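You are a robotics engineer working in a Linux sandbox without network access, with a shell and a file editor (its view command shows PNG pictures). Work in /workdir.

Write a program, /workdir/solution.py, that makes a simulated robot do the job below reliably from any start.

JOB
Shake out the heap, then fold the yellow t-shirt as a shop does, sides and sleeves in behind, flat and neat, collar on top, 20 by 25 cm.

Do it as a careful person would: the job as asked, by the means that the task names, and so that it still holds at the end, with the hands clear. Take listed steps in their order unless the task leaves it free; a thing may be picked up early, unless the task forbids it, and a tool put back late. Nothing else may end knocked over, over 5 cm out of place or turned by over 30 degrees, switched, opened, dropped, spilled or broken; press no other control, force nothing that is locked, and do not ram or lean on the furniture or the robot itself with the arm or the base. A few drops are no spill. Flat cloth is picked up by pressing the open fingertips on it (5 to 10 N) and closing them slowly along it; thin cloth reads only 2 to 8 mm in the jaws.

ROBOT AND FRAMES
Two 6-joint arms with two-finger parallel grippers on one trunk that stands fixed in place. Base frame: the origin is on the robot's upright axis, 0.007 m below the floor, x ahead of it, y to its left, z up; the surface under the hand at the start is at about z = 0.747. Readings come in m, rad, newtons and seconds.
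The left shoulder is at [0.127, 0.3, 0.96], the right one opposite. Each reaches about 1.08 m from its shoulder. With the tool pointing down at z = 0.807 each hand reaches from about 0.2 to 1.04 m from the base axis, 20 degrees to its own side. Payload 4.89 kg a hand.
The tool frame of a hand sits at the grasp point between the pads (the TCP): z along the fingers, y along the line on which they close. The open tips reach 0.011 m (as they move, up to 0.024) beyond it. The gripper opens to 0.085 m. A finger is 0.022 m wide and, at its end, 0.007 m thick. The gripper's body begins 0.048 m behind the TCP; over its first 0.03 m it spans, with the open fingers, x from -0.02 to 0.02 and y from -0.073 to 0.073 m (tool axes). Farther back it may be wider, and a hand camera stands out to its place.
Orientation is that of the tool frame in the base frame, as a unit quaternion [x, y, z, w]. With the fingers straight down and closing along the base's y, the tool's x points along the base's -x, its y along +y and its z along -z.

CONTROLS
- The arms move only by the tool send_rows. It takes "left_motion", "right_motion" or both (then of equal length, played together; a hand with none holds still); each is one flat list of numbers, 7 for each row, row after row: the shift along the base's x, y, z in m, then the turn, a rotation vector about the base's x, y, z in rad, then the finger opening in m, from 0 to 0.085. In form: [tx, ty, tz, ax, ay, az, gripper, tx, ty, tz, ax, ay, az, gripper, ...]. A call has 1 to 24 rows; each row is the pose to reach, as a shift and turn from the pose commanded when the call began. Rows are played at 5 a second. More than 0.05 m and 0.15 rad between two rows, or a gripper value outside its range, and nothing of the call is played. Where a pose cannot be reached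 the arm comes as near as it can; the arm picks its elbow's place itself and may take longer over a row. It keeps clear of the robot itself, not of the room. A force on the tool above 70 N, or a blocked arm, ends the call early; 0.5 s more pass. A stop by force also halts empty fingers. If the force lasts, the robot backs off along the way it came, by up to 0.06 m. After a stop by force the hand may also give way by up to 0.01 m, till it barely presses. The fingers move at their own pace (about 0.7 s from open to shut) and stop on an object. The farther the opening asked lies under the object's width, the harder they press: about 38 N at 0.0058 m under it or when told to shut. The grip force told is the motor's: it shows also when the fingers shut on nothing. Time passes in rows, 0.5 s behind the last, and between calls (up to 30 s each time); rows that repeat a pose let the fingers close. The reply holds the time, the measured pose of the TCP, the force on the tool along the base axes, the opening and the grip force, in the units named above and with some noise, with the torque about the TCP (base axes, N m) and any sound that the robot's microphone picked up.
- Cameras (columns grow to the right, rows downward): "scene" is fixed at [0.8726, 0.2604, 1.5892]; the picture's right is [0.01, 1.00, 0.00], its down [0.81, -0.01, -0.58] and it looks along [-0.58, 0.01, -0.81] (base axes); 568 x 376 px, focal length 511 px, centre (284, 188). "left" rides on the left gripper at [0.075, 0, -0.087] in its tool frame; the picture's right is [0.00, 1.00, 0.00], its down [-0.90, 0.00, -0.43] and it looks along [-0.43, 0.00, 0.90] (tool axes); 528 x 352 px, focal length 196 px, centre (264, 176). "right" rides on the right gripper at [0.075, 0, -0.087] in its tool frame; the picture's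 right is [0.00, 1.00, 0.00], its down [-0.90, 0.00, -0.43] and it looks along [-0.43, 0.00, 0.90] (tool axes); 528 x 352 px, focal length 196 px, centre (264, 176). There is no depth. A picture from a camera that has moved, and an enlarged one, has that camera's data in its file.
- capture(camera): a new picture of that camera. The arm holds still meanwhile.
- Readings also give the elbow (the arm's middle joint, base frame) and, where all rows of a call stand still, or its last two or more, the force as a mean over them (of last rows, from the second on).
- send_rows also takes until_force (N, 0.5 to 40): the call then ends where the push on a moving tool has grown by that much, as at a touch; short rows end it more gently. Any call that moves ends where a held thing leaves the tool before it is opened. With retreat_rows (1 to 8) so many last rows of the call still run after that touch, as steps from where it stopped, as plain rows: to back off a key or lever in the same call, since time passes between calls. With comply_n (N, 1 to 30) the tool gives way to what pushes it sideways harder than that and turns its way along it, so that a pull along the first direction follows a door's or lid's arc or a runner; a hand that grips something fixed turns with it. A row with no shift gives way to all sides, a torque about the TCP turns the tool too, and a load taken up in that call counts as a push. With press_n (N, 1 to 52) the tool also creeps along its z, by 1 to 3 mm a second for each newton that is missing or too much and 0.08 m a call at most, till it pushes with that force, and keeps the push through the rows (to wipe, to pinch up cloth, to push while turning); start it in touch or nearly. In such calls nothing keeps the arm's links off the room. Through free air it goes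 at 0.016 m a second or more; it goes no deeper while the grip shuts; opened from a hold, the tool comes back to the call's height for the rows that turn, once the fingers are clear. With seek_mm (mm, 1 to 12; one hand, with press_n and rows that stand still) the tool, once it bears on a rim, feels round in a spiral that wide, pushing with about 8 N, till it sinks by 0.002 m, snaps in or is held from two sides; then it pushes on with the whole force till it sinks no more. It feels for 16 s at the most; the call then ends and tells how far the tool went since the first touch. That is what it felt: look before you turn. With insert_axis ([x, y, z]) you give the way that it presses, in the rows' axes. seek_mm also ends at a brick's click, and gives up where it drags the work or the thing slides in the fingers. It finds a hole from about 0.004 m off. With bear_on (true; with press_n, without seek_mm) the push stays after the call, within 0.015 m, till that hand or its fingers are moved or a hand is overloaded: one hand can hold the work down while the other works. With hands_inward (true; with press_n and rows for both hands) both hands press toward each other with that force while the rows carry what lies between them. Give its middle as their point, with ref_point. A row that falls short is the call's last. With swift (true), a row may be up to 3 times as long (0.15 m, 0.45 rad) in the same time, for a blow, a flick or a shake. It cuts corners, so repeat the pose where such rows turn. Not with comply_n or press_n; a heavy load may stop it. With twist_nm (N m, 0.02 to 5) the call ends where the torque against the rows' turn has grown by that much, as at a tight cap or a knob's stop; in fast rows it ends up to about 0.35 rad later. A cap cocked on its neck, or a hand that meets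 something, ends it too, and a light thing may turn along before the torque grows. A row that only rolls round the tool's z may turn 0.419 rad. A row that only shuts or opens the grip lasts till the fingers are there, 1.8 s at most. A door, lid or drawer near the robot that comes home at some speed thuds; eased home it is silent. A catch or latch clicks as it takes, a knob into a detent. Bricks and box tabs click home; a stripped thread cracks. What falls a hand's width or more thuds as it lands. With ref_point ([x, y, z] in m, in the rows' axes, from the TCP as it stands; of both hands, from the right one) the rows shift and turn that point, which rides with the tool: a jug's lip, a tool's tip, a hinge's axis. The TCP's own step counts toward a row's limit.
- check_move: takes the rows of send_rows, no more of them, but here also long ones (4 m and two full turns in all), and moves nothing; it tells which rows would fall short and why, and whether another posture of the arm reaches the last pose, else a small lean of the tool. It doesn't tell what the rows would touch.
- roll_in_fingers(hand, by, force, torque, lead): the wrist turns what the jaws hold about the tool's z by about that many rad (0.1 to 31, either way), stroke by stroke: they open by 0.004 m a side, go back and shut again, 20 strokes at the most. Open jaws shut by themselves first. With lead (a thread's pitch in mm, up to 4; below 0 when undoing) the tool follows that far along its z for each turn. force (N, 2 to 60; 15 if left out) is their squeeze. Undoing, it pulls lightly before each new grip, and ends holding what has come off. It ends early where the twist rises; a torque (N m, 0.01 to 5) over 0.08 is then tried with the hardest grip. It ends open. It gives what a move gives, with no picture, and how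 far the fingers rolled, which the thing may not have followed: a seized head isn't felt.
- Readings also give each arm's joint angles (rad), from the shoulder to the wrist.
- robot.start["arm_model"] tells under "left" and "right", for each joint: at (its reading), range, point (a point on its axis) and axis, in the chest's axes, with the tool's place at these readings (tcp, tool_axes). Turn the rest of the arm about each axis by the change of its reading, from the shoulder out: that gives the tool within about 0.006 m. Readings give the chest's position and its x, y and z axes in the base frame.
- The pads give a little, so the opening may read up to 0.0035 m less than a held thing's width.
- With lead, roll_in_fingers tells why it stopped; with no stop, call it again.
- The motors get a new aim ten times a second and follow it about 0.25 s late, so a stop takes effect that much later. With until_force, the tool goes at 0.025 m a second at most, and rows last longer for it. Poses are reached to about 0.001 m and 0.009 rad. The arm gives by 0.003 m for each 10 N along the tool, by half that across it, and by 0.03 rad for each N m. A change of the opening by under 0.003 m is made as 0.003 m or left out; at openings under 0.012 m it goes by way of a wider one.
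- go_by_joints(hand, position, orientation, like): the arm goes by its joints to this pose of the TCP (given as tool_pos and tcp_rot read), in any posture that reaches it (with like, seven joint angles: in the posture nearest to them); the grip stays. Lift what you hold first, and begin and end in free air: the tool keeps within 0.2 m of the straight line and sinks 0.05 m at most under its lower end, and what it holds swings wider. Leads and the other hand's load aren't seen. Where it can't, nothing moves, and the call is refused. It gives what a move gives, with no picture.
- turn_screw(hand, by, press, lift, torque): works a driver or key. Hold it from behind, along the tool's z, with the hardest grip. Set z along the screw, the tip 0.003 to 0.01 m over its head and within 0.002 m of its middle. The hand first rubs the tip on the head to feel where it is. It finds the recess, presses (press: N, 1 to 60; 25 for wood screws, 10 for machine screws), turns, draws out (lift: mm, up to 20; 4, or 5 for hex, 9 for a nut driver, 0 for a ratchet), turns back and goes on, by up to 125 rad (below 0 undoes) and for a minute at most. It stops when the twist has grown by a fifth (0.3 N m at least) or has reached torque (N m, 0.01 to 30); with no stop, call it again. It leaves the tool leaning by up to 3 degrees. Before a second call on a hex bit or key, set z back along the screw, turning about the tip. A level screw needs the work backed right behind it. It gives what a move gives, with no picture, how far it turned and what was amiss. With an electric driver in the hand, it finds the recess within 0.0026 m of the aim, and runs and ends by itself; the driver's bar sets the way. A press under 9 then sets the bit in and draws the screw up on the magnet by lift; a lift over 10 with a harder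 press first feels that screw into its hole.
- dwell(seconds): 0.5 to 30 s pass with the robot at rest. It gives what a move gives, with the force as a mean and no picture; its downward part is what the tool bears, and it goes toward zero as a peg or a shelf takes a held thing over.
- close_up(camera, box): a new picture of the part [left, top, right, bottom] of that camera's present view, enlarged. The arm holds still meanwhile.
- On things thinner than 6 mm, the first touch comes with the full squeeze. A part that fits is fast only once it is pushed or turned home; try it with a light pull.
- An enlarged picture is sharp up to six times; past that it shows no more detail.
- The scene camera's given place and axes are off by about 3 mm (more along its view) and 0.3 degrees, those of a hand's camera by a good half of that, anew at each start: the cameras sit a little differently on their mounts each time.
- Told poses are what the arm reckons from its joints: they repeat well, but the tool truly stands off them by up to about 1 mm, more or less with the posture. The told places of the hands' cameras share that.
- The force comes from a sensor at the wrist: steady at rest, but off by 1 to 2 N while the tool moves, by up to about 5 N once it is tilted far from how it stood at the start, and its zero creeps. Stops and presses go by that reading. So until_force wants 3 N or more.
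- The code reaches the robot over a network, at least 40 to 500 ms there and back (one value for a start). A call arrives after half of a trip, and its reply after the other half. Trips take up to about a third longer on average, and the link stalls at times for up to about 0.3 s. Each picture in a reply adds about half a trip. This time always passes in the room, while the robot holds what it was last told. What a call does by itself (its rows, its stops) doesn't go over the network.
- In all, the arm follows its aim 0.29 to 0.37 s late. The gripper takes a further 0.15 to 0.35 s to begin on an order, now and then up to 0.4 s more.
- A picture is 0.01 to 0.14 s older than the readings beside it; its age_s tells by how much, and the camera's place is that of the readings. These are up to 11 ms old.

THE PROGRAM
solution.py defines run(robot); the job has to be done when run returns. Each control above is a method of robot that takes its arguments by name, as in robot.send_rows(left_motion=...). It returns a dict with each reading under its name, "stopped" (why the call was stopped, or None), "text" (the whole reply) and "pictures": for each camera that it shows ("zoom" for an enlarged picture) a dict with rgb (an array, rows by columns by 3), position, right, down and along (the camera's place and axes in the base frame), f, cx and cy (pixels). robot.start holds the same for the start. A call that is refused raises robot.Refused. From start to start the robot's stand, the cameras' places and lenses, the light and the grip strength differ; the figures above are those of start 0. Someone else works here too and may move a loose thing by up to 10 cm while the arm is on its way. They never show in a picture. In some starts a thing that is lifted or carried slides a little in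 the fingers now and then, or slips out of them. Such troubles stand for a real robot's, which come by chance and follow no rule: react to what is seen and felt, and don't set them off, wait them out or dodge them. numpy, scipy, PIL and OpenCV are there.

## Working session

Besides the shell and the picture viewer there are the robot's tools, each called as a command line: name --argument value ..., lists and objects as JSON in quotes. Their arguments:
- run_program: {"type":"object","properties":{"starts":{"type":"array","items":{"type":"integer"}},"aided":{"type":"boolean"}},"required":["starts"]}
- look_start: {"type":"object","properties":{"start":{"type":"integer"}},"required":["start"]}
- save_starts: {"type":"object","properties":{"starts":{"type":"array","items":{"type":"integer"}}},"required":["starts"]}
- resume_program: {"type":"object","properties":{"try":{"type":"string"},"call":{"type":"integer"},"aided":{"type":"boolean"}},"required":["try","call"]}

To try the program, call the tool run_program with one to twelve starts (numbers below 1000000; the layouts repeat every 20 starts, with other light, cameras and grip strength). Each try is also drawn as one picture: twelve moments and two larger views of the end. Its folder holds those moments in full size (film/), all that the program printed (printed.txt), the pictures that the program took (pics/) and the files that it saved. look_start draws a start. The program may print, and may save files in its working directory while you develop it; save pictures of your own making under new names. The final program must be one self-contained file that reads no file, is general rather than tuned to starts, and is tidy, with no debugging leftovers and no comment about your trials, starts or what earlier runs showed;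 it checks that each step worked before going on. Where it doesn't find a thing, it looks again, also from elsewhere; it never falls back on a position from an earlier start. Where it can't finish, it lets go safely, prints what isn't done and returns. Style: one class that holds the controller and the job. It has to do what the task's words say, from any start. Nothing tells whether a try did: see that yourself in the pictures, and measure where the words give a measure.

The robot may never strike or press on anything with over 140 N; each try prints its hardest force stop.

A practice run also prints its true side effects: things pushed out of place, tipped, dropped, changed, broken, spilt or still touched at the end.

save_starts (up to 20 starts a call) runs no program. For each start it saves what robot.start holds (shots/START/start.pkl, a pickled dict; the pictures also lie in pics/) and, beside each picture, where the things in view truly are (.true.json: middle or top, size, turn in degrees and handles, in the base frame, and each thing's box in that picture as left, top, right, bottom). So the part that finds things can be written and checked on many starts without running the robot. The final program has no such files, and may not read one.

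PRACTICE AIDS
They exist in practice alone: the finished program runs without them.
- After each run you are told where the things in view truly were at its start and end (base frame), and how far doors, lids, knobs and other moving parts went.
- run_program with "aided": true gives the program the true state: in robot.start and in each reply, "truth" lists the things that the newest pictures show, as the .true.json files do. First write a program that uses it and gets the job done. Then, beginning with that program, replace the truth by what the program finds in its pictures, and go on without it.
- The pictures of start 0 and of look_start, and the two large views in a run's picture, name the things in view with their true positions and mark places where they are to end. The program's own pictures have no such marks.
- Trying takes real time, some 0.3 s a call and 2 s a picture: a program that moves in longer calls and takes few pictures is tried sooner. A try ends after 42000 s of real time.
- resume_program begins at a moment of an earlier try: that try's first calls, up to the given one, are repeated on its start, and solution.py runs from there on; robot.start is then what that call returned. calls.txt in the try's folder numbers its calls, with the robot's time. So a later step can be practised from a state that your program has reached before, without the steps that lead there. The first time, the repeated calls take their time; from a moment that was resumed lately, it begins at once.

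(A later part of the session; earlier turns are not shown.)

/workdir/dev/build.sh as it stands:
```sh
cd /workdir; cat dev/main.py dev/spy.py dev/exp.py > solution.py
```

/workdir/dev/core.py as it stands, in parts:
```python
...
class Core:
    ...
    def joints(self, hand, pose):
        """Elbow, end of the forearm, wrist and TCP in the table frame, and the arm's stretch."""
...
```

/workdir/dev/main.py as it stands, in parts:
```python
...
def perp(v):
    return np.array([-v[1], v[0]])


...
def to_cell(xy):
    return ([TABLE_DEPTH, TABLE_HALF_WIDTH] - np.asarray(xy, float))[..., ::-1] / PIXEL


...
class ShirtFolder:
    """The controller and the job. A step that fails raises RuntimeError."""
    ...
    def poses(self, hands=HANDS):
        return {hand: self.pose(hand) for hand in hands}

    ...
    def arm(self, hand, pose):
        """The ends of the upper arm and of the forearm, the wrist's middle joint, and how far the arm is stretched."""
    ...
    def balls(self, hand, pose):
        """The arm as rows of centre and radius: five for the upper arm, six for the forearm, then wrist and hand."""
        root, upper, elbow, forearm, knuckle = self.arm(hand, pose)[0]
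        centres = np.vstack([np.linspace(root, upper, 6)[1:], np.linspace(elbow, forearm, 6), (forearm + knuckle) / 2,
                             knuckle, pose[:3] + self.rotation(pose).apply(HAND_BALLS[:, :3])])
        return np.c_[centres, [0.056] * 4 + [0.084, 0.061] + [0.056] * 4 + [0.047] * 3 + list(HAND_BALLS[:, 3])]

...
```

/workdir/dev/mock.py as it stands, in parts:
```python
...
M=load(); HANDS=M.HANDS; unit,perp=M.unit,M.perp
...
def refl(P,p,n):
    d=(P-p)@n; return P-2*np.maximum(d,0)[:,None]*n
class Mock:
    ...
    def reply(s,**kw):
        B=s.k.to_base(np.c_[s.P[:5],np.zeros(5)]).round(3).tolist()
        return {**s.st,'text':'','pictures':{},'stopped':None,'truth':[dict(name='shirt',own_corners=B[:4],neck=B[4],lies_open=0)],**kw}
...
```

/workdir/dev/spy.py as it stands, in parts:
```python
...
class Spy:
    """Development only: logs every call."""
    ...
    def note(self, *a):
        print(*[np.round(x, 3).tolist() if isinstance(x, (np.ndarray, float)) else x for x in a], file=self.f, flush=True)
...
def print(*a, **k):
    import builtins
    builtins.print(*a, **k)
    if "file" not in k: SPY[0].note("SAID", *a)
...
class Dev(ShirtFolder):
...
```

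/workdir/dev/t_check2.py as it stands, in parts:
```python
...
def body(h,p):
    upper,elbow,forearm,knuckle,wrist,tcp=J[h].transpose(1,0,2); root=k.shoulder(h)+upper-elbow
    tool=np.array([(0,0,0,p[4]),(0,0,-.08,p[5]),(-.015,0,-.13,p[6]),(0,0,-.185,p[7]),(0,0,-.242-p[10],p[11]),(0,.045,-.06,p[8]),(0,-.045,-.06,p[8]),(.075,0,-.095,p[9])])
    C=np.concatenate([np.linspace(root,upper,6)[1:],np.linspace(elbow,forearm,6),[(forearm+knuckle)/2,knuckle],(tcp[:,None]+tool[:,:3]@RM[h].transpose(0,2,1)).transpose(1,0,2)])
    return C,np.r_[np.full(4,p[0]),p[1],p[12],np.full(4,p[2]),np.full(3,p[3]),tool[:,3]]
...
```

```bash
cd /workdir && cat dev/spy.py dev/exp.py dev/tail.py dev/lib.py dev/seq.py; cat dev/mock.py
```

```text
import os, time, json, pickle, re
class Spy:
    """Development only: logs every call."""
    def __init__(self, robot):
        self.r = robot; self.start = robot.start; self.Refused = robot.Refused; self.t0 = time.time(); self.n = 0
        self.f = open("log.txt", "w"); self.truth = None; self.cpu = time.process_time()
        m = re.search(r"start(\d+)", os.getcwd()); self.number = int(m.group(1)) if m else 0
    def note(self, *a):
        print(*[np.round(x, 3).tolist() if isinstance(x, (np.ndarray, float)) else x for x in a], file=self.f, flush=True)
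    def __getattr__(self, name):
        fn = getattr(self.r, name)
        def call(**kw):
            cpu = time.process_time() - self.cpu
            try: r = fn(**kw)
            except self.Refused as e:
                self.note("REFUSED", name, e); raise
            self.last = r; self.n += 1; self.cpu = time.process_time()
            opts = {k: (len(v) // 7 if k.endswith("motion") else v) for k, v in kw.items()}
            s = f"#{self.n} real {time.time()-self.t0:.0f} cpu {cpu:.1f} sim {r.get('time_s')} {name} {opts}"
            if "left_tool_pos" in r and name not in ("capture", "close_up", "check_move"):
                for h in ("left", "right"):
                    if h + "_motion" in kw or name != "send_rows":
                        s += f" | {h[0]} {r[h+'_tool_pos']} F{r[h+'_ft_force']} o{r[h+'_opening']} g{r[h+'_finger_force']}"
            for line in r.get("text", "").split("\n"):
                if line and not re.match(r"(time_s|left_|right_|chest|stops so far|taken|every row|[0-9.]+ times|(left|right) joints allow)", line): s += "\n      ! " + line[:250]
            for t in r.get("truth") or []:
                if "shirt" in t["name"] and t != self.truth and name in ("capture", "close_up"):
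                    self.truth = t; s += "\n      truth " + json.dumps({k: v for k, v in t.items() if k not in ("name", "box", "corners")})
            print(s, file=self.f, flush=True)
            return r
        return call


def print(*a, **k):
    import builtins
    builtins.print(*a, **k)
    if "file" not in k: SPY[0].note("SAID", *a)
SPY = [None]

class Dev(ShirtFolder):
    def __init__(s, robot):
        super().__init__(robot); s.note = robot.note; s.lie = None; s.looks = 0; SPY[0] = robot
    def dump(s, name, **kw):
        pickle.dump(dict(turn=s.turn.as_rotvec(), origin=s.origin, truth=s.robot.truth, level=s.level, near=s.near, mid=s.mid, held=s.held, axis=s.axis,
                         state={k: v for k, v in s.state.items() if k != "pictures"}, **kw), open(name + ".pkl", "wb"))
    def show(s, tag, marks=()):
        rgb = np.ascontiguousarray(s.sample(s.view, s.view["rgb"], from_cell(np.dstack(np.indices(MAP_SHAPE)[::-1])), s.level)[0])
        if s.lie is None: cv2.polylines(rgb, [to_cell(s.outline).round().astype("i4")], True, (0, 255, 0), 1)
        else: cv2.polylines(rgb, [to_cell(s.from_pattern(s.lie, along_outline(PATTERN, 200))).round().astype("i4")], True, (255, 0, 255), 1)
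        for m, c in zip(marks, ((255, 0, 0), (0, 160, 0))):
            if m[2] < 0.1: cv2.circle(rgb, tuple(int(round(v)) for v in to_cell(m[:2])), 4, c, -1)
        t = s.robot.truth
        if t:
            for k, c in zip("HHSSN", t["own_corners"] + [t["neck"]]):
                cv2.putText(rgb, k, tuple(int(v) for v in to_cell(s.to_table(c)[:2]) + [-4, 4]), 0, 0.4, (0, 0, 255), 1)
        cv2.putText(rgb, f"{s.robot.number} {tag} #{s.robot.n}" + (f" open {t['lies_open']}" if t else ""), (5, 422), 0, 0.6, (255, 255, 255), 2)
        name = f"v{s.robot.n:03d}_{tag}"; cv2.imwrite(name + ".png", rgb[..., ::-1]); s.dump(name, pics=s.pics)
    def zoom(s, xy, size, tag, camera="left"):
        pic = s.view if camera == "left" else s.robot.start["pictures"]["scene"]; p = s.to_base([*xy, s.level])
        u, v = s.project(pic, p); half = size * pic["f"] / np.linalg.norm(p - pic["position"])
        box = [max(u - 1.5 * half, 0), max(v - half, 0), min(u + 1.5 * half, 2 * pic["cx"] - 1), min(v + half, 2 * pic["cy"] - 1)]
        if box[3] - box[1] < 20 or box[2] - box[0] < 20: return
        s.robot.close_up(camera=camera, box=[int(b) for b in box]); s.keep(tag)
    def keep(s, tag, **kw):
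        pic = s.robot.last["pictures"]["zoom"]; name = f"z{s.robot.n:03d}_{tag}"; s.dump(name, pic=pic, **kw); cv2.imwrite(name + ".png", pic["rgb"][..., ::-1])
    def find_shirt(s, pics):
        s.pics = pics; s.lie = None; ok = super().find_shirt(pics); t = s.robot.truth
        s.note("LOOK", ok and len(s.cloth) * PIXEL ** 2, t and (t["lies_open"], round(1000 * (t.get("top_z", 0) - s.origin[2])))); return ok
    def survey(s):
        super().survey(); s.note("TABLE", np.degrees(s.turn.as_rotvec()[2]), s.turn.inv().apply(s.origin), "near", s.near, "mid", s.mid)
    def fit_body(s):
        lie, off = super().fit_body()
        if off < 1: s.lie = lie; s.note("BODY", off)
        return lie, off
    def fit_folded(s):
        c, lie = super().fit_folded(); s.lie = lie if c < 0.01 else None; s.note("folded", c); return c, lie
    def neckline(s, top, axis):
        v = super().neckline(top, axis); s.keep("neck", top=top, up=axis); up = None
        if s.robot.truth:
            c = np.array(s.robot.truth["own_corners"])[:, :2]; up = bool(perp(c[2] - c[0]) @ (c[3] - c[1]) > 0)
        s.note("NECK", float(v), up); return v
    def drift(s, hand, place):
        r = super().drift(hand, place); s.note("drift", hand, r[0], float(r[1])); return r
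    def packet(s):
        r = super().packet(); s.note("PACKET", *r[1:]); return r
    def straight_edge(s, inward):
        r = super().straight_edge(inward); w = r[0] - 0.12 * s.axis; s.note("EDGE", float(r[2]), float((s.rim(w, r[1]) - w) @ r[1])); return r
    def pinch(s, plan, *a, **k):
        import inspect
        names = [f.function for f in inspect.stack(0)[1:5]]
        tag = plan.get("kind") or {"toss": "toss", "fold_left_side": "fold0", "fold_right_side": "fold1", "fold_hem_up": "fold2", "turn_over": "fold3"}[next(n for n in names if n not in ("carry", "fold_side", "pinch"))]
        if s.state["time_s"] > CAP and not tag.startswith("fold"):
            s.show("end"); raise TimeoutError
        s.note("TRY", tag, plan.get("turns_over", ""), "room", float(s.rooms(plan["ways"]).min()))
        s.note("  at", {h: plan["ways"][h][1].round(3).tolist() for h in plan["hands"]})
        s.show(tag, [plan["ways"][h][1] for h in HANDS])
        if tag in ("fold2", "fold3"): s.zoom(s.cloth.mean(0), 0.28 if tag == "fold2" else 0.18, tag)
        ok = super().pinch(plan, *a, **k)
        s.note("pinched" if ok else "MISSED", {h: (round(float(s.pose(h)[2]), 4), s.state[h + "_opening"]) for h in plan["hands"]}); return ok
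    def inspect(s, tolerance):
        s.show("fold4"); s.zoom(s.cloth.mean(0), 0.18, "fold4"); s.zoom(s.cloth.mean(0), 0.18, "side4", "scene")
        super().inspect(tolerance)

CAP = 200
def run(robot):
    try:
        Dev(Spy(robot)).run()
    except TimeoutError:
        print("CAP")


def run(robot):
    ShirtFolder(robot).run()
import pickle,sys,glob,re,numpy as np,cv2,importlib.util
from scipy.spatial.transform import Rotation as Rot
from PIL import Image
sys.path.insert(0,'/workdir/dev')
class R:
    start=pickle.load(open('/workdir/shots/0/start.pkl','rb'))
    class Refused(Exception): pass
    def note(s,*a): pass
def load(f,cls):
    d=pickle.load(open(f,'rb')); k=cls(R()); k.turn=Rot.from_rotvec(d['turn']); k.origin=d['origin'].copy(); return k,d
def sol(path='/workdir/solution.py'):
    spec=importlib.util.spec_from_file_location('sol',path); m=importlib.util.module_from_spec(spec); spec.loader.exec_module(m); return m
def grid(tiles,cols,name='/workdir/dev/o.png'):
    h=max(t.shape[0] for t in tiles); w=max(t.shape[1] for t in tiles); M=np.zeros((h*((len(tiles)+cols-1)//cols),w*cols,3),'u1')
    for k,t in enumerate(tiles): M[(k//cols)*h:(k//cols)*h+t.shape[0],(k%cols)*w:(k%cols)*w+t.shape[1]]=t
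    Image.fromarray(M).save(name)
import sys,glob,re,numpy as np
from PIL import Image
# seq.py runglob fileglob scale : one row for each start
sc=float(sys.argv[3]); rows=[]
for run in sorted(sum([glob.glob('/workdir/runs/'+r) for r in sys.argv[1].split(',')],[]),key=lambda f:int(re.search(r'start(\d+)',f).group(1))):
    row=[]
    for f in sorted(sum([glob.glob(run+'/'+p) for p in sys.argv[2].split(',')],[])):
        i=Image.open(f).convert('RGB')
        if i.size==(680,430):
            t=i.crop((0,406,330,428)); i=i.crop((170,85,560,420)); i.paste(t,(0,0))
        row.append(i.resize((int(i.width*sc),int(i.height*sc)),Image.LANCZOS))
    if row: rows.append(row)
w=max(i.width for r in rows for i in r); h=max(i.height for r in rows for i in r)
M=Image.new('RGB',(w*max(map(len,rows)),h*len(rows)))
for y,r in enumerate(rows):
    for x,i in enumerate(r): M.paste(i,(x*w,y*h))
M.save('/workdir/dev/o.png'); print(M.size)
"""Offline stand-in for the robot: row limits, reach, room; the cloth is an ideal sheet."""
import pickle, sys, os, json, numpy as np, cv2, importlib.util
from scipy.spatial.transform import Rotation as Rot
TAB={0:(4.25,.268,.18),1:(4.25,.288,.172),2:(-7.25,.42,.112),4:(-11,.328,-.074),5:(-9.75,.328,-.068),6:(-8.75,.364,-.04),7:(9.5,.284,.18),10:(-9,.3,-.04),11:(0,.196,.162),12:(-1,.204,.186),13:(10.25,.316,.154),14:(-4.75,.348,.108),3:(-4,.36,.13)}
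def load():
    spec=importlib.util.spec_from_file_location('sol','/workdir/solution.py'); m=importlib.util.module_from_spec(spec); spec.loader.exec_module(m); return m
M=load(); HANDS=M.HANDS; unit,perp=M.unit,M.perp
g=np.stack(np.meshgrid(np.arange(-.27,.27,.004),np.arange(-.47,.01,.004)),-1).reshape(-1,2)
G=np.array([p for p in g if cv2.pointPolygonTest(M.PATTERN.astype('f4'),tuple(map(float,p)),True)>0.001])
G=np.vstack([[(-.172,-.465),(.172,-.465),(.262,-.107),(-.262,-.107),(0,0)],G])
def refl(P,p,n):
    d=(P-p)@n; return P-2*np.maximum(d,0)[:,None]*n
class Mock:
    class Refused(Exception): pass
    def __init__(s,n,seed=0):
        s.start=pickle.load(open(f'/workdir/shots/{n}/start.pkl','rb')); s.st={k:v for k,v in s.start.items() if k not in('pictures',)}
        y,near,c=TAB[n]; s.k=M.Job(s); s.k.turn=Rot.from_euler('z',y,degrees=True); s.k.origin=s.k.turn.apply([near,c,0.742]); s.k.half_width=.675
        s.n=0; s.warn=[]; s.mins=dict(room=9,stretch=0); s.rng=np.random.default_rng(n+100*seed); s.held={}; s.awake=0
        P=G.copy()
        for i in range(3): P=refl(P,P.mean(0),unit(s.rng.normal(size=2)))
        s.P=P-P.mean(0)+(.3,0); s.track=[]
    def reply(s,**kw):
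        B=s.k.to_base(np.c_[s.P[:5],np.zeros(5)]).round(3).tolist()
        return {**s.st,'text':'','pictures':{},'stopped':None,'truth':[dict(name='shirt',own_corners=B[:4],neck=B[4],lies_open=0)],**kw}
    def audit(s):
        s.k.state=s.st; poses={h:s.k.pose(h) for h in HANDS}
        for h in HANDS:
            J,st=s.k.joints(h,poses[h]); s.mins['stretch']=max(s.mins['stretch'],st)
            if st>0.812: s.warn.append((s.n,h,'reach',round(st,3)))
            if st<0.15: s.warn.append((s.n,h,'folded',round(st,3)))
            c,r=s.k.body(h,poses[h])
            if (c[:,2]-r)[np.arange(len(r))!=12].min()<0.005: s.warn.append((s.n,h,'low',round((c[:,2]-r).min(),3)))
        r=s.k.room(poses); s.mins['room']=min(s.mins['room'],r)
        if r<0.0: s.warn.append((s.n,'room',round(r,3)))
        return poses
    def release(s,poses):
        H=list(s.held); top=max(t[H[0]][2] for t in s.track); end={h:poses[h][:2] for h in H}; way=unit(np.mean([end[h]-s.track[-4][h][:2] for h in H],0))
        if top>0.4 and len(H)==2:
            a,b=(G[s.held[h][0]] for h in H); n=perp(unit(b-a)); n*=-np.sign(((G-a)@n).mean()); P=refl(G,a+0.03*n,n)
            e=unit(end[H[1]]-end[H[0]]); m=perp(e)*np.sign(perp(e)@way)
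            s.P=(end[H[0]]+end[H[1]])/2+np.outer((P-(a+b)/2)@unit(b-a),e)+np.outer((P-a)@n,m)
        elif top>0.4:
            a=G[s.held[H[0]][0]]; d=G-a; u=unit(d.mean(0)); s.P=end[H[0]]-np.outer(np.linalg.norm(d,axis=1),way)+np.outer(0.4*d@perp(u),perp(way))
        else:
            st={h:s.held[h][1] for h in H}; mv=np.mean([end[h]-st[h] for h in H],0); c=np.mean(list(st.values()),0)
            if abs(s.held[H[0]][2])<0.005:
                s.P=refl(s.P,c,way)+mv
            else: s.P=refl(s.P,c+mv/2-0.008*way,-way)
        s.held={}; s.track=[]
    def send_rows(s,left_motion=None,right_motion=None,swift=False,until_force=None,press_n=None,**kw):
        s.n+=1; R_={h:np.array(m).reshape(-1,7) for h,m in (('left',left_motion),('right',right_motion)) if m is not None}
        n=len(next(iter(R_.values()))); assert 1<=n<=24 and all(len(m)==n for m in R_.values())
        k=3 if swift else 1; P={h:(np.array(s.st[h+'_tool_pos']),Rot.from_quat(s.st[h+'_tcp_rot'])) for h in R_}; stopped=None
        for h,m in R_.items():
            mm=np.vstack([np.zeros(7),m]); R=Rot.from_rotvec(mm[:,3:6])
            assert np.linalg.norm(np.diff(mm[:,:3],axis=0),axis=1).max()<=0.05*k,('step',s.n,np.linalg.norm(np.diff(mm[:,:3],axis=0),axis=1))
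            assert (R[1:]*R[:-1].inv()).magnitude().max()<=0.15*k,('turn',s.n,(R[1:]*R[:-1].inv()).magnitude())
            assert m[:,6].min()>=0 and m[:,6].max()<=0.085
        was=bool(s.held)
        for i in range(n):
            for h,m in R_.items():
                p=P[h][0]+m[i,:3]
                if p[2]<0.742+0.023:
                    if until_force: stopped='touch'
                    elif p[2]<0.742+0.018: s.warn.append((s.n,h,'ram',round(p[2],3)))
                    p[2]=0.742+0.023
                s.st[h+'_tool_pos']=p.tolist(); s.st[h+'_tcp_rot']=(Rot.from_rotvec(m[i,3:6])*P[h][1]).as_quat().tolist(); s.st[h+'_opening']=max(m[i,6],0.004)
            poses=s.audit()
            for h,m in R_.items():
                if press_n and m[i,6]==0 and h not in s.held:
                    d=np.linalg.norm(s.P-s.k.to_table(P[h][0])[:2],axis=1)
                    if d.min()>0.01: s.st[h+'_opening']=0.0; s.warn.append((s.n,h,'miss',round(d.min(),3)))
                    else: s.held[h]=(np.argmin(d+0.002*s.rng.random(len(d))),poses[h][:2],np.linalg.norm(m[i,:3]))
            if s.held:
                s.track.append(poses)
                if any(m[i,6]>0.01 for h,m in R_.items() if h in s.held):
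                    if len(s.track)>4: s.release(poses)
                    s.held={}; s.track=[]
            if until_force and len(s.held)==2 and np.linalg.norm(poses['left'][:2]-poses['right'][:2])>np.linalg.norm(G[s.held['left'][0]]-G[s.held['right'][0]]): stopped='taut'
            if stopped: break
        dt=0.2*(i+1)*(9 if until_force else 1)+0.8+(0.8 if press_n else 0); s.st['time_s']=round(s.st['time_s']+dt,1); s.awake+=dt*(was or bool(s.held))
        return s.reply(stopped=stopped)
    def dwell(s,seconds): s.n+=1; return s.reply()
    def picture(s,camera,box=None):
        if camera=='scene': return dict(s.start['pictures']['scene'])
        R=Rot.from_quat(s.st[camera+'_tcp_rot']); p=dict(position=np.array(s.st[camera+'_tool_pos'])+R.apply([.075,0,-.087]),right=R.apply([0,1,0]),down=R.apply([-.9024,0,-.4307]),along=R.apply([-.4307,0,.9024]),f=196.,cx=264.,cy=176.,rgb=np.zeros((352,528,3),'u1'))
        h,w=p['rgb'].shape[:2]
        if box is not None:
            z=min(w/(box[2]-box[0]),h/(box[3]-box[1])); p.update(f=p['f']*z,cx=w/2-((box[0]+box[2])/2-p['cx'])*z,cy=h/2-((box[1]+box[3])/2-p['cy'])*z)
        u,v=np.meshgrid(np.arange(w),np.arange(h)); d=p['along']+(u[...,None]-p['cx'])/p['f']*p['right']+(v[...,None]-p['cy'])/p['f']*p['down']
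        t=(0.742-p['position'][2])/np.minimum(d[...,2],-1e-3); X=s.k.to_table((p['position']+t[...,None]*d).reshape(-1,3)).reshape(h,w,3)
        im=np.full((h,w,3),90,'u1'); x,y=X[...,0],X[...,1]
        im[(x>-0.005)&(x<0.805)&(abs(y)<0.68)]=(140,70,30); im[(x>0.005)&(x<0.795)&(abs(y)<0.67)]=(160,165,175)
        m=np.zeros(s.k.SHAPE,'u1'); c=s.k.to_cell(s.P).round().astype(int); m[c[:,1].clip(0,429),c[:,0].clip(0,679)]=1; m=cv2.dilate(m,np.ones((3,3),'u1'))
        c=s.k.to_cell(X[...,:2]).astype('f4'); im[cv2.remap(m,c[...,0],c[...,1],cv2.INTER_NEAREST)>0]=(180,135,25)
        p['rgb']=im; return p
    def capture(s,camera): s.n+=1; return s.reply(pictures={camera:s.picture(camera)})
    def close_up(s,camera,box): s.n+=1; return s.reply(pictures={'zoom':s.picture(camera,box)})
def trial(n,seed=0):
    d=f'/tmp/mock/start{n}'; os.system(f'rm -rf {d}'); os.makedirs(d,exist_ok=True); os.chdir(d); r=Mock(n,seed); M.run(r)
    seen={}
    for w in r.warn: seen[w[:-1]]=w[-1]
    print(n,'sim',r.st['time_s'],'awake',round(r.awake),'calls',r.n,{k:round(float(v),3) for k,v in r.mins.items()},[(*k,float(v)) for k,v in seen.items()][:8])
    if os.path.exists('log.txt'): print('   ',' | '.join(l.strip()[:60] for l in open('log.txt') if l.split()[0] in('TRY','TOSS','FOLD','DONE','FAILED','no','fold')))
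if __name__=='__main__':
    for n in map(int,sys.argv[1:]): trial(n,int(os.environ.get('SEED',0)))
```

```bash
cd /workdir && python3 - <<'EOF'
s=open('dev/mock.py').read()
s=s.replace("s.k=M.Job(s);","s.k=M.ShirtFolder(s);").replace("; s.k.half_width=.675","")
s=s.replace("J,st=s.k.joints(h,poses[h])","J,st=s.k.arm(h,poses[h])")
s=s.replace("""            c,r=s.k.body(h,poses[h])
            if (c[:,2]-r)[np.arange(len(r))!=12].min()<0.005: s.warn.append((s.n,h,'low',round((c[:,2]-r).min(),3)))""",
"""            b=s.k.balls(h,poses[h])[:-1]
            if (b[:,2]-b[:,3]).min()<0.005: s.warn.append((s.n,h,'low',round((b[:,2]-b[:,3]).min(),3)))""")
s=s.replace("np.zeros(s.k.SHAPE,'u1'); c=s.k.to_cell(s.P)","np.zeros(M.MAP_SHAPE,'u1'); c=M.to_cell(s.P)").replace("c=s.k.to_cell(X[...,:2])","c=M.to_cell(X[...,:2])")
s=s.replace("""    def dwell(s,seconds)""","""    def check_move(s,left_motion=None,right_motion=None):
        s.n+=1; R_={h:np.array(m).reshape(-1,7) for h,m in (('left',left_motion),('right',right_motion)) if m is not None}
        s.k.state=s.st; ways={}
        for h,m in R_.items():
            mm=np.vstack([np.zeros(7),m]); R=Rot.from_rotvec(mm[:,3:6])
            s.mins['len']=max(s.mins.get('len',0),np.linalg.norm(np.diff(mm[:,:3],axis=0),axis=1).sum())
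            s.mins['turn']=max(s.mins.get('turn',0),(R[1:]*R[:-1].inv()).magnitude().sum())
        return s.reply(text='every row is in reach')
    def dwell(s,seconds)""")
s=s.replace("""            if abs(s.held[H[0]][2])<0.005:
                s.P=refl(s.P,c,way)+mv""","""            if top>0.22:
                s.P=s.P-2*((s.P-c)@way)[:,None]*way+mv""")
s=s.replace("""def trial(n""","""def fake_neck(k,top,axis):
    real(k,top,axis); c=k.robot.r.P
    c=c[:4]
    if k.robot.r.folded(): return 1.0
    return float(perp(c[2]-c[0])@(c[3]-c[1])>0)
real=M.ShirtFolder.neckline; M.ShirtFolder.neckline=fake_neck
Mock.folded=lambda s: np.ptp(s.P,axis=0).max()<0.33
def trial(n""")
s=s.replace("in('TRY','TOSS','FOLD','DONE','FAILED','no','fold')","in('TRY','SAID','MISSED','REFUSED')").replace("l.strip()[:60]","l.strip().replace('TRY ','')[:80]")
open('dev/mock.py','w').write(s)
EOF
sh dev/build.sh; time python3 dev/mock.py 0 1
```

```text
The shirt is folded to 18.2 by 25.4 cm, collar on top.
0 sim 115.2 awake 67 calls 101 {'room': 0.024, 'stretch': 0.8, 'len': 2.062, 'turn': 3.033} []
    corners False room 0.107 | hem True room 0.074 | fold0  room 0.083 | fold1  room 0.075 | fold2  room 0.024 | fold3  room 0.024 | SAID The shirt is folded to 18.2 by 25.4 cm, collar on top.
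The shirt is folded to 18.4 by 25.8 cm, collar on top.
1 sim 160.4 awake 101 calls 134 {'room': 0.024, 'stretch': 0.799, 'len': 2.237, 'turn': 3.963} []
    corners False room 0.115 | hem True room 0.084 | side True room 0.07 | hem False room 0.095 | fold0  room 0.083 | fold1  room 0.072 | fold2  room 0.024 | fold3  room 0.024 | SAID The shirt is folded to 18.4 by 25.8 cm, collar on top.
real	0m12.340s
user	0m17.041s
sys	0m0.642s
```

```bash
cd /workdir && (python3 dev/mock.py 2 3 4 5 6 > /tmp/a.txt 2>&1 & python3 dev/mock.py 7 10 11 12 13 14 > /tmp/b.txt 2>&1; wait; cat /tmp/a.txt /tmp/b.txt | grep -v "^The shirt is")
```

```text
2 sim 140.0 awake 85 calls 117 {'room': 0.021, 'stretch': 0.8, 'len': 2.237, 'turn': 4.853} []
    corners False room 0.195 | side True room 0.024 | hem False room 0.066 | fold0  room 0.043 | fold1  room 0.082 | fold2  room 0.024 | fold3  room 0.024 | SAID The shirt is folded to 18.6 by 25.2 cm, collar on top.
3 sim 93.2 awake 51 calls 84 {'room': 0.024, 'stretch': 0.8, 'len': 1.949, 'turn': 4.038} []
    corners True room 0.096 | fold0  room 0.064 | fold1  room 0.098 | fold2  room 0.024 | fold3  room 0.024 | SAID The shirt is folded to 18.6 by 25.4 cm, collar on top.
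4 sim 162.0 awake 99 calls 134 {'room': -0.009, 'stretch': 0.8, 'len': 2.237, 'turn': 4.362} [(55, 'room', -0.009), (57, 'room', -0.009)]
    corners True room 0.096 | hem True room 0.081 | side True room 0.049 | hem False room 0.091 | fold0  room 0.058 | fold1  room 0.093 | fold2  room 0.024 | fold3  room 0.024 | SAID The shirt is folded to 18.4 by 25.6 cm, collar on top.
5 sim 117.2 awake 68 calls 101 {'room': 0.024, 'stretch': 0.8, 'len': 1.936, 'turn': 3.712} []
    corners False room 0.138 | hem True room 0.133 | fold0  room 0.075 | fold1  room 0.097 | fold2  room 0.024 | fold3  room 0.024 | SAID The shirt is folded to 18.5 by 25.6 cm, collar on top.
6 sim 142.4 awake 87 calls 117 {'room': 0.024, 'stretch': 0.799, 'len': 2.235, 'turn': 3.432} []
    corners False room 0.068 | side True room 0.101 | hem False room 0.11 | fold0  room 0.07 | fold1  room 0.103 | fold2  room 0.024 | fold3  room 0.024 | SAID The shirt is folded to 18.6 by 25.8 cm, collar on top.
7 sim 159.2 awake 97 calls 134 {'room': 0.007, 'stretch': 0.8, 'len': 2.234, 'turn': 4.247} []
    corners False room 0.064 | hem True room 0.107 | side True room 0.061 | hem False room 0.084 | fold0  room 0.087 | fold1  room 0.077 | fold2  room 0.024 | fold3  room 0.024 | SAID The shirt is folded to 18.4 by 25.4 cm, collar on top.
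10 sim 139.8 awake 85 calls 117 {'room': 0.024, 'stretch': 0.799, 'len': 2.233, 'turn': 3.442} []
    corners True room 0.131 | side True room 0.093 | hem False room 0.108 | fold0  room 0.07 | fold1  room 0.105 | fold2  room 0.024 | fold3  room 0.024 | SAID The shirt is folded to 18.4 by 25.6 cm, collar on top.
11 sim 137.6 awake 85 calls 117 {'room': 0.024, 'stretch': 0.8, 'len': 2.24, 'turn': 2.591} []
    corners False room 0.074 | side True room 0.081 | hem False room 0.093 | fold0  room 0.084 | fold1  room 0.076 | fold2  room 0.024 | fold3  room 0.024 | SAID The shirt is folded to 18.5 by 25.8 cm, collar on top.
Trouble: the packet measures 18.2 by 25.4 cm and fills 97% of that.
12 sim 260.6 awake 162 calls 224 {'room': 0.006, 'stretch': 0.8, 'len': 2.295, 'turn': 4.463} []
    corners True room 0.036 | side True room 0.098 | hem False room 0.085 | fold0  room 0.081 | fold1  room 0.069 | fold2  room 0.024 | fold3  room 0.024 | SAID Trouble: the packet measures 18.2 by 25.4 cm and fills 97% of that. | toss  room 0.058 | corners False room 0.091 | hem False room 0.067 | fold0  room 0.079 | fold1  room 0.068 | fold2  room 0.024 | fold3  room 0.024 | SAID The shirt is folded to 18.6 by 25.4 cm, collar on top.
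13 sim 133.8 awake 81 calls 117 {'room': 0.024, 'stretch': 0.8, 'len': 2.236, 'turn': 3.617} []
    hem True room 0.077 | side True room 0.115 | hem False room 0.09 | fold0  room 0.097 | fold1  room 0.089 | fold2  room 0.024 | fold3  room 0.024 | SAID The shirt is folded to 18.4 by 25.6 cm, collar on top.
14 sim 115.6 awake 68 calls 100 {'room': 0.024, 'stretch': 0.8, 'len': 1.979, 'turn': 3.161} []
    corners False room 0.146 | hem True room 0.135 | fold0  room 0.064 | fold1  room 0.112 | fold2  room 0.024 | fold3  room 0.024 | SAID The shirt is folded to 18.2 by 25.6 cm, collar on top.
```

```bash
cd /workdir && cat > dev/exp.py <<'EOF'

CAP = 210
STARTS = [28, 29, 35, 36, 37, 38, 39, 20, 22, 27, 31, 34]
def run(robot):
    k = Dev(Spy(robot))
    v = STARTS.index(k.robot.number) % 3 if k.robot.number in STARTS else 0
    if v == 1:
        k.TURN = ((0.03, 0.12, 0), (0.0, 0.19, 0), (-0.12, 0.215, 0.1), (0.02, 0.17, 0.45), (0.09, 0.10, 0.6), (0.13, 0.03, 0.7)); k.BITE = 0.04
    if v == 2:
        k.TURN = ((0.03, 0.12, 0), (-0.02, 0.23, 0), (-0.14, 0.26, 0.1), (-0.01, 0.15, 0.5), (0.115, 0.035, 0.85), (0.145, 0.022, 0.9)); k.BITE = 0.05
    k.note("VARIANT", v)
    try:
        k.run()
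    except TimeoutError:
        print("CAP")
EOF
sh dev/build.sh
```

```text
(no output)
```

run_program --starts '[28,29,35,36,37,38,39,20,22,27,31,34]' --aided true

```text
start 28: the program ran to its end; ended at 231 s after 119 calls; force stops 0; side effects: none; picture: runs/011_start28/film.png
truly, at the start (base frame, m): yellow t-shirt middle [0.567, 0.173, 0.771], its own corners (two of the hem, then the upper outer ends) [[0.487, 0.172, 0.738], [0.561, 0.195, 0.737], [0.59, 0.076, 0.737], [0.502, 0.241, 0.739]], the middle of its top edge [0.662, 0.126, 0.737], 17% lying open
truly, at the end (base frame, m): yellow t-shirt middle [0.504, 0.083, 0.742], its own corners (two of the hem, then the upper outer ends) [[0.612, 0.139, 0.752], [0.389, 0.351, 0.752], [0.669, 0.217, 0.737], [0.42, -0.19, 0.761]], the middle of its top edge [0.633, -0.054, 0.738], 56% lying open
CAP

start 29: the program ran to its end; ended at 220 s after 134 calls; force stops 0; side effects: none; picture: runs/011_start29/film.png
truly, at the start (base frame, m): yellow t-shirt middle [0.556, 0.141, 0.767], its own corners (two of the hem, then the upper outer ends) [[0.475, 0.14, 0.733], [0.549, 0.164, 0.733], [0.579, 0.044, 0.733], [0.49, 0.21, 0.735]], the middle of its top edge [0.65, 0.094, 0.733], 17% lying open
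truly, at the end (base frame, m): yellow t-shirt middle [0.717, 0.091, 0.748], its own corners (two of the hem, then the upper outer ends) [[0.65, 0.032, 0.741], [0.641, 0.133, 0.749], [0.656, 0.085, 0.742], [0.712, 0.06, 0.743]], the middle of its top edge [0.599, 0.075, 0.734], 27% lying open
The shirt is folded to 19.8 by 25.7 cm, collar on top.

start 35: the program ran to its end; ended at 216 s after 151 calls; force stops 0; side effects: none; picture: runs/011_start35/film.png
truly, at the start (base frame, m): yellow t-shirt middle [0.504, 0.028, 0.77], its own corners (two of the hem, then the upper outer ends) [[0.584, 0.018, 0.736], [0.507, 0.005, 0.736], [0.494, 0.127, 0.736], [0.559, -0.049, 0.737]], the middle of its top edge [0.417, 0.087, 0.736], 17% lying open
truly, at the end (base frame, m): yellow t-shirt middle [0.589, 0.037, 0.739], its own corners (two of the hem, then the upper outer ends) [[0.373, -0.145, 0.756], [0.607, -0.189, 0.736], [0.873, 0.043, 0.736], [0.417, 0.228, 0.754]], the middle of its top edge [0.666, 0.23, 0.736], 89% lying open
Trouble: the packet measures 21.5 by 27.8 cm and fills 82% of that.
CAP

start 36: the program ran to its end; ended at 247 s after 150 calls; force stops 0; side effects: none; picture: runs/011_start36/film.png
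truly, at the start (base frame, m): yellow t-shirt middle [0.514, 0.142, 0.784], its own corners (two of the hem, then the upper outer ends) [[0.594, 0.146, 0.75], [0.521, 0.12, 0.75], [0.486, 0.238, 0.75], [0.582, 0.076, 0.751]], the middle of its top edge [0.417, 0.185, 0.75], 17% lying open
truly, at the end (base frame, m): yellow t-shirt middle [0.743, 0.112, 0.764], its own corners (two of the hem, then the upper outer ends) [[0.677, 0.025, 0.753], [0.647, 0.122, 0.755], [0.715, 0.057, 0.771], [0.725, 0.11, 0.763]], the middle of its top edge [0.621, 0.063, 0.751], 28% lying open
The shirt is folded to 20.5 by 25.5 cm, collar on top.

start 37: the program ran to its end; ended at 221 s after 137 calls; force stops 0; side effects: none; picture: runs/011_start37/film.png
truly, at the start (base frame, m): yellow t-shirt middle [0.587, -0.019, 0.768], its own corners (two of the hem, then the upper outer ends) [[0.666, -0.03, 0.734], [0.589, -0.042, 0.734], [0.579, 0.081, 0.734], [0.64, -0.097, 0.735]], the middle of its top edge [0.501, 0.042, 0.734], 17% lying open
truly, at the end (base frame, m): yellow t-shirt middle [0.629, 0.084, 0.754], its own corners (two of the hem, then the upper outer ends) [[0.643, 0.246, 0.747], [0.593, 0.029, 0.769], [0.637, 0.044, 0.736], [0.725, 0.083, 0.739]], the middle of its top edge [0.723, -0.016, 0.755], 23% lying open
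CAP

start 38: the program ran to its end; ended at 201 s after 134 calls; force stops 0; side effects: none; picture: runs/011_start38/film.png
truly, at the start (base frame, m): yellow t-shirt middle [0.532, 0.042, 0.781], its own corners (two of the hem, then the upper outer ends) [[0.452, 0.052, 0.747], [0.529, 0.065, 0.747], [0.541, -0.058, 0.747], [0.477, 0.119, 0.748]], the middle of its top edge [0.619, -0.018, 0.747], 17% lying open
truly, at the end (base frame, m): yellow t-shirt middle [0.766, 0.04, 0.76], its own corners (two of the hem, then the upper outer ends) [[0.666, -0.002, 0.754], [0.675, 0.092, 0.752], [0.728, 0.005, 0.767], [0.757, 0.063, 0.76]], the middle of its top edge [0.629, 0.042, 0.748], 27% lying open
The shirt is folded to 20.6 by 25.5 cm, collar on top.

start 39: the program ran to its end; ended at 228 s after 139 calls; force stops 0; side effects: none; picture: runs/011_start39/film.png
truly, at the start (base frame, m): yellow t-shirt middle [0.531, 0.173, 0.78], its own corners (two of the hem, then the upper outer ends) [[0.45, 0.169, 0.747], [0.524, 0.195, 0.747], [0.558, 0.077, 0.746], [0.463, 0.239, 0.748]], the middle of its top edge [0.627, 0.13, 0.747], 17% lying open
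truly, at the end (base frame, m): yellow t-shirt middle [0.521, 0.083, 0.754], its own corners (two of the hem, then the upper outer ends) [[0.444, -0.183, 0.753], [0.622, 0.034, 0.762], [0.394, 0.342, 0.757], [0.692, -0.017, 0.746]], the middle of its top edge [0.612, 0.238, 0.751], 57% lying open
CAP

start 20: the program ran to its end; ended at 276 s after 186 calls; force stops 0; side effects: none; picture: runs/011_start20/film.png
truly, at the start (base frame, m): yellow t-shirt middle [0.533, 0.166, 0.782], its own corners (two of the hem, then the upper outer ends) [[0.452, 0.164, 0.748], [0.526, 0.188, 0.748], [0.557, 0.069, 0.748], [0.467, 0.234, 0.75]], the middle of its top edge [0.628, 0.12, 0.748], 17% lying open
truly, at the end (base frame, m): yellow t-shirt middle [0.69, 0.133, 0.761], its own corners (two of the hem, then the upper outer ends) [[0.606, 0.066, 0.755], [0.586, 0.178, 0.752], [0.657, 0.075, 0.767], [0.641, 0.161, 0.754]], the middle of its top edge [0.584, 0.096, 0.751], 27% lying open
Trouble: the packet measures 21.8 by 24.7 cm and fills 85% of that.
CAP

start 22: the program ran to its end; ended at 263 s after 167 calls; force stops 0; side effects: none; picture: runs/011_start22/film.png
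truly, at the start (base frame, m): yellow t-shirt middle [0.679, -0.053, 0.774], its own corners (two of the hem, then the upper outer ends) [[0.758, -0.067, 0.741], [0.681, -0.076, 0.74], [0.674, 0.046, 0.74], [0.73, -0.133, 0.742]], the middle of its top edge [0.595, 0.011, 0.741], 17% lying open
truly, at the end (base frame, m): yellow t-shirt middle [0.863, 0.008, 0.754], its own corners (two of the hem, then the upper outer ends) [[0.774, -0.036, 0.743], [0.775, 0.08, 0.752], [0.823, 0.073, 0.76], [0.828, 0.028, 0.751]], the middle of its top edge [0.73, 0.017, 0.743], 27% lying open
The shirt is folded to 20.5 by 25.3 cm, collar on top.

start 27: the program ran to its end; ended at 215 s after 137 calls; force stops 0; side effects: none; picture: runs/011_start27/film.png
truly, at the start (base frame, m): yellow t-shirt middle [0.533, 0.211, 0.781], its own corners (two of the hem, then the upper outer ends) [[0.453, 0.202, 0.747], [0.525, 0.233, 0.747], [0.566, 0.117, 0.747], [0.461, 0.273, 0.748]], the middle of its top edge [0.632, 0.174, 0.747], 17% lying open; blue jeans middle [0.65, 0.818, 0.78], its own corners (two of the hem, then the upper outer ends) [[0.808, 0.9, 0.769], [0.659, 0.921, 0.772], [0.554, 0.903, 0.748], [0.623, 0.816, 0.752]], the middle of its top edge [0.563, 0.819, 0.747], 24% lying open
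truly, at the end (base frame, m): yellow t-shirt middle [0.508, 0.111, 0.757], its own corners (two of the hem, then the upper outer ends) [[0.611, 0.058, 0.765], [0.476, -0.164, 0.747], [0.68, 0.02, 0.747], [0.374, 0.354, 0.756]], the middle of its top edge [0.56, 0.258, 0.749], 54% lying open
CAP

start 31: the program ran to its end; ended at 299 s after 184 calls; force stops 0; side effects: none; picture: runs/011_start31/film.png
truly, at the start (base frame, m): yellow t-shirt middle [0.464, 0.102, 0.772], its own corners (two of the hem, then the upper outer ends) [[0.383, 0.107, 0.738], [0.459, 0.125, 0.738], [0.479, 0.003, 0.737], [0.404, 0.175, 0.739]], the middle of its top edge [0.554, 0.048, 0.738], 17% lying open; blue jeans middle [0.687, 0.678, 0.771], its own corners (two of the hem, then the upper outer ends) [[0.857, 0.731, 0.76], [0.713, 0.779, 0.762], [0.606, 0.779, 0.739], [0.659, 0.681, 0.743]], the middle of its top edge [0.601, 0.695, 0.738], 24% lying open
truly, at the end (base frame, m): yellow t-shirt middle [0.625, 0.084, 0.755], its own corners (two of the hem, then the upper outer ends) [[0.561, 0.013, 0.738], [0.585, 0.152, 0.754], [0.548, 0.153, 0.748], [0.592, 0.034, 0.756]], the middle of its top edge [0.519, 0.084, 0.739], 27% lying open
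The shirt is folded to 20.2 by 25.4 cm, collar on top.

start 34: the program ran to its end; ended at 235 s after 124 calls; force stops 0; side effects: none; picture: runs/011_start34/film.png
truly, at the start (base frame, m): yellow t-shirt middle [0.603, -0.017, 0.766], its own corners (two of the hem, then the upper outer ends) [[0.683, -0.028, 0.732], [0.606, -0.04, 0.732], [0.594, 0.083, 0.732], [0.657, -0.094, 0.733]], the middle of its top edge [0.516, 0.044, 0.732], 17% lying open
truly, at the end (base frame, m): yellow t-shirt middle [0.641, 0.019, 0.735], its own corners (two of the hem, then the upper outer ends) [[0.441, 0.209, 0.746], [0.415, -0.118, 0.738], [0.699, -0.212, 0.738], [0.803, 0.189, 0.745]], the middle of its top edge [0.856, -0.003, 0.732], 86% lying open
CAP
```

```bash
cd /workdir; for d in runs/011_*; do echo "== $d"; grep -E "^(VARIANT|TABLE|LOOK|TRY|MISSED|SAID|REFUSED|BODY|NECK)" $d/log.txt | sed -e 's/TRY //; s/ room.*//' | tr '\n' '|' | cut -c1-1500; echo; done; python3 dev/seq.py '011_start28,011_start37,011_start39,011_start27,011_start34' 'v*.png' 0.62
```

```text
== runs/011_start20
VARIANT 1|LOOK 0.028 (0.17, 127)|TABLE 4.25 [0.266, 0.186, 0.747] near 0.158 mid -0.138|LOOK 0.027 (0.17, 127)|corners True|LOOK 0.098 (0.56, 52)|corners True|LOOK 0.092 (0.52, 42)|corners True|LOOK 0.136 (0.75, 35)|hem True|LOOK 0.148 (0.82, 43)|hem True|LOOK 0.155 (0.86, 32)|BODY 0.025|NECK 0.359 False|side False|LOOK 0.161 (0.89, 38)|BODY 0.012|NECK 0.314 False|hem False|LOOK 0.171 (0.94, 22)|BODY 0.007|NECK 0.393 False|BODY 0.007|fold0 |LOOK 0.128 (0.72, 25)|fold1 |LOOK 0.089 (0.51, 38)|fold2 |LOOK 0.044 (0.27, 47)|fold3 |LOOK 0.046 (0.27, 42)|SAID Trouble: the packet measures 21.8 by 24.7 cm and fills 85% of that.|LOOK 0.047 (0.27, 42)|SAID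 CAP|

== runs/011_start22
VARIANT 2|LOOK 0.027 (0.17, 120)|TABLE -7.25 [0.418, 0.114, 0.74] near 0.065 mid -0.023|LOOK 0.027 (0.17, 127)|corners False|LOOK 0.089 (0.51, 45)|hem True|LOOK 0.128 (0.71, 39)|side True|LOOK 0.165 (0.92, 33)|BODY 0.019|NECK 0.944 True|hem True|LOOK 0.163 (0.9, 28)|BODY 0.013|NECK 0.26 False|side False|LOOK 0.159 (0.88, 43)|BODY 0.025|NECK 0.316 False|hem False|LOOK 0.16 (0.88, 29)|BODY 0.014|NECK 0.288 False|BODY 0.014|fold0 |LOOK 0.122 (0.68, 35)|fold1 |LOOK 0.087 (0.49, 36)|fold2 |LOOK 0.044 (0.27, 56)|fold3 |LOOK 0.047 (0.27, 43)|NECK 0.968 False|SAID The shirt is folded to 20.5 by 25.3 cm, collar on top.|

== runs/011_start27
VARIANT 0|LOOK 0.031 (0.17, 126)|TABLE 9.25 [0.282, 0.182, 0.746] near 0.147 mid -0.15|LOOK 0.03 (0.17, 127)|corners False|LOOK 0.1 (0.55, 39)|corners True|MISSED {'left': (0.0263, 0.0052), 'right': (0.029, 0.0004)}|LOOK 0.1 (0.55, 40)|corners True|LOOK 0.111 (0.6, 41)|side True|LOOK 0.161 (0.87, 42)|BODY 0.024|NECK 0.46 False|hem False|LOOK 0.152 (0.81, 40)|BODY 0.012|NECK 0.489 False|side False|LOOK 0.163 (0.88, 40)|BODY 0.039|side False|LOOK 0.163 (0.88, 36)|BODY 0.048|corners True|LOOK 0.099 (0.54, 44)|SAID CAP|

== runs/011_start28
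VARIANT 0|LOOK 0.03 (0.17, 116)|TABLE 3.75 [0.302, 0.192, 0.736] near 0.122 mid -0.139|LOOK 0.029 (0.17, 127)|corners False|LOOK 0.108 (0.6, 46)|corners True|LOOK 0.107 (0.6, 41)|corners True|LOOK 0.134 (0.73, 38)|hem False|LOOK 0.14 (0.76, 36)|hem True|LOOK 0.14 (0.76, 38)|corners True|MISSED {'right': (0.0256, 0.0), 'left': (0.0264, 0.0055)}|LOOK 0.139 (0.75, 37)|corners True|LOOK 0.102 (0.56, 28)|SAID CAP|

== runs/011_start29
VARIANT 1|LOOK 0.03 (0.17, 112)|TABLE 3.75 [0.286, 0.16, 0.732] near 0.137 mid -0.12|LOOK 0.029 (0.17, 127)|corners False|LOOK 0.104 (0.58, 54)|hem True|LOOK 0.167 (0.9, 28)|BODY 0.009|NECK 0.982 True|side True|LOOK 0.168 (0.91, 32)|BODY 0.009|NECK 0.253 False|hem False|LOOK 0.161 (0.87, 32)|BODY 0.007|NECK 0.41 False|BODY 0.007|fold0 |LOOK 0.126 (0.7, 48)|fold1 |LOOK 0.089 (0.5, 50)|fold2 |LOOK 0.045 (0.27, 48)|fold3 |LOOK 0.047 (0.27, 41)|NECK 0.96 False|SAID The shirt is folded to 19.8 by 25.7 cm, collar on top.|

== runs/011_start31
VARIANT 1|LOOK 0.029 (0.17, 117)|TABLE -0.75 [0.19, 0.168, 0.736] near 0.16 mid -0.096|LOOK 0.029 (0.17, 128)|corners True|LOOK 0.092 (0.52, 51)|corners True|LOOK 0.108 (0.6, 36)|hem True|LOOK 0.159 (0.87, 37)|BODY 0.022|NECK 0.299 False|side False|LOOK 0.165 (0.9, 31)|BODY 0.013|NECK 0.297 False|hem False|LOOK 0.151 (0.83, 32)|BODY 0.016|NECK 0.303 False|side False|LOOK 0.162 (0.88, 34)|BODY 0.021|NECK 0.246 False|hem False|LOOK 0.153 (0.83, 30)|BODY 0.01|NECK 0.316 False|BODY 0.01|fold0 |LOOK 0.116 (0.65, 38)|fold1 |LOOK 0.085 (0.49, 44)|fold2 |LOOK 0.045 (0.27, 54)|fold3 |LOOK 0.049 (0.27, 44)|NECK 0.762 True|SAID The shirt is folded to 20.2 by 25.4 cm, collar on top.|

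== runs/011_start34
VARIANT 2|LOOK 0.026 (0.17, 111)|TABLE -4.75 [0.346, 0.108, 0.731] near 0.069 mid -0.035|LOOK 0.028 (0.17, 127)|corners False|LOOK 0.118 (0.65, 42)|corners True|LOOK 0.09 (0.51, 48)|corners True|LOOK 0.152 (0.84, 33)|BODY 0.047|corners True|LOOK 0.101 (0.57, 29)|side True|LOOK 0.15 (0.83, 33)|corners True|LOOK 0.124 (0.69, 27)|hem True|LOOK 0.158 (0.86, 27)|BODY 0.012|NECK 0.976 True|SAID CAP|

== runs/011_start35
VARIANT 2|LOOK 0.027 (0.17, 115)|TABLE -4.5 [0.242, 0.15, 0.735] near 0.16 mid -0.062|LOOK 0.029 (0.17, 127)|corners False|LOOK 0.125 (0.68, 40)|hem True|LOOK 0.168 (0.91, 27)|BODY 0.008|NECK 0.348 False|BODY 0.008|fold0 |LOOK 0.129 (0.71, 38)|fold1 |LOOK 0.09 (0.51, 31)|fold2 |LOOK 0.046 (0.27, 50)|fold3 |LOOK 0.049 (0.28, 37)|SAID Trouble: the packet measures 21.5 by 27.8 cm and fills 82% of that.|LOOK 0.05 (0.28, 37)|toss |LOOK 0.05 (0.28, 74)|corners True|LOOK 0.099 (0.55, 34)|side True|LOOK 0.163 (0.89, 30)|BODY 0.018|NECK 0.955 True|SAID CAP|

== runs/011_start36
VARIANT 0|LOOK 0.028 (0.17, 130)|TABLE 6.0 [0.27, 0.16, 0.748] near 0.154 mid -0.134|LOOK 0.028 (0.17, 129)|corners False|LOOK 0.114 (0.63, 51)|hem True|LOOK 0.125 (0.7, 42)|hem True|LOOK 0.156 (0.86, 37)|BODY 0.011|NECK 0.966 True|side True|LOOK 0.168 (0.92, 26)|BODY 0.015|NECK 0.403 False|hem False|LOOK 0.166 (0.91, 33)|BODY 0.007|NECK 0.353 False|BODY 0.007|fold0 |LOOK 0.131 (0.73, 37)|fold1 |LOOK 0.091 (0.51, 40)|fold2 |LOOK 0.044 (0.26, 46)|fold3 |LOOK 0.049 (0.28, 45)|NECK 0.969 False|SAID The shirt is folded to 20.5 by 25.5 cm, collar on top.|

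== runs/011_start37
VARIANT 1|LOOK 0.027 (0.17, 114)|TABLE -5.5 [0.326, 0.118, 0.733] near 0.088 mid -0.036|LOOK 0.028 (0.17, 128)|corners False|LOOK 0.123 (0.68, 40)|corners True|LOOK 0.106 (0.59, 34)|side True|LOOK 0.145 (0.8, 32)|corners True|LOOK 0.096 (0.54, 32)|side True|LOOK 0.141 (0.78, 28)|corners True|LOOK 0.099 (0.56, 35)|side True|LOOK 0.144 (0.8, 30)|toss |LOOK 0.04 (0.23, 67)|SAID CAP|

== runs/011_start38
VARIANT 2|LOOK 0.03 (0.17, 126)|TABLE -4.25 [0.254, 0.14, 0.745] near 0.16 mid -0.057|LOOK 0.029 (0.17, 128)|corners True|LOOK 0.116 (0.64, 57)|hem True|LOOK 0.165 (0.9, 27)|BODY 0.01|NECK 0.971 True|side True|LOOK 0.164 (0.9, 40)|BODY 0.02|NECK 0.362 False|hem False|LOOK 0.165 (0.9, 43)|BODY 0.005|NECK 0.257 False|BODY 0.005|fold0 |LOOK 0.127 (0.71, 31)|fold1 |LOOK 0.091 (0.52, 41)|fold2 |LOOK 0.044 (0.27, 43)|fold3 |LOOK 0.047 (0.27, 43)|NECK 1.0 False|SAID The shirt is folded to 20.6 by 25.5 cm, collar on top.|

== runs/011_start39
VARIANT 0|LOOK 0.029 (0.17, 125)|TABLE 6.0 [0.27, 0.176, 0.745] near 0.155 mid -0.143|LOOK 0.029 (0.17, 127)|corners False|LOOK 0.078 (0.44, 50)|corners True|LOOK 0.091 (0.51, 53)|corners True|LOOK 0.115 (0.63, 40)|hem True|LOOK 0.143 (0.79, 37)|corners True|LOOK 0.099 (0.55, 38)|side True|LOOK 0.128 (0.71, 36)|side False|LOOK 0.145 (0.8, 32)|corners True|LOOK 0.104 (0.57, 32)|SAID CAP|

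(2169, 1035)
```

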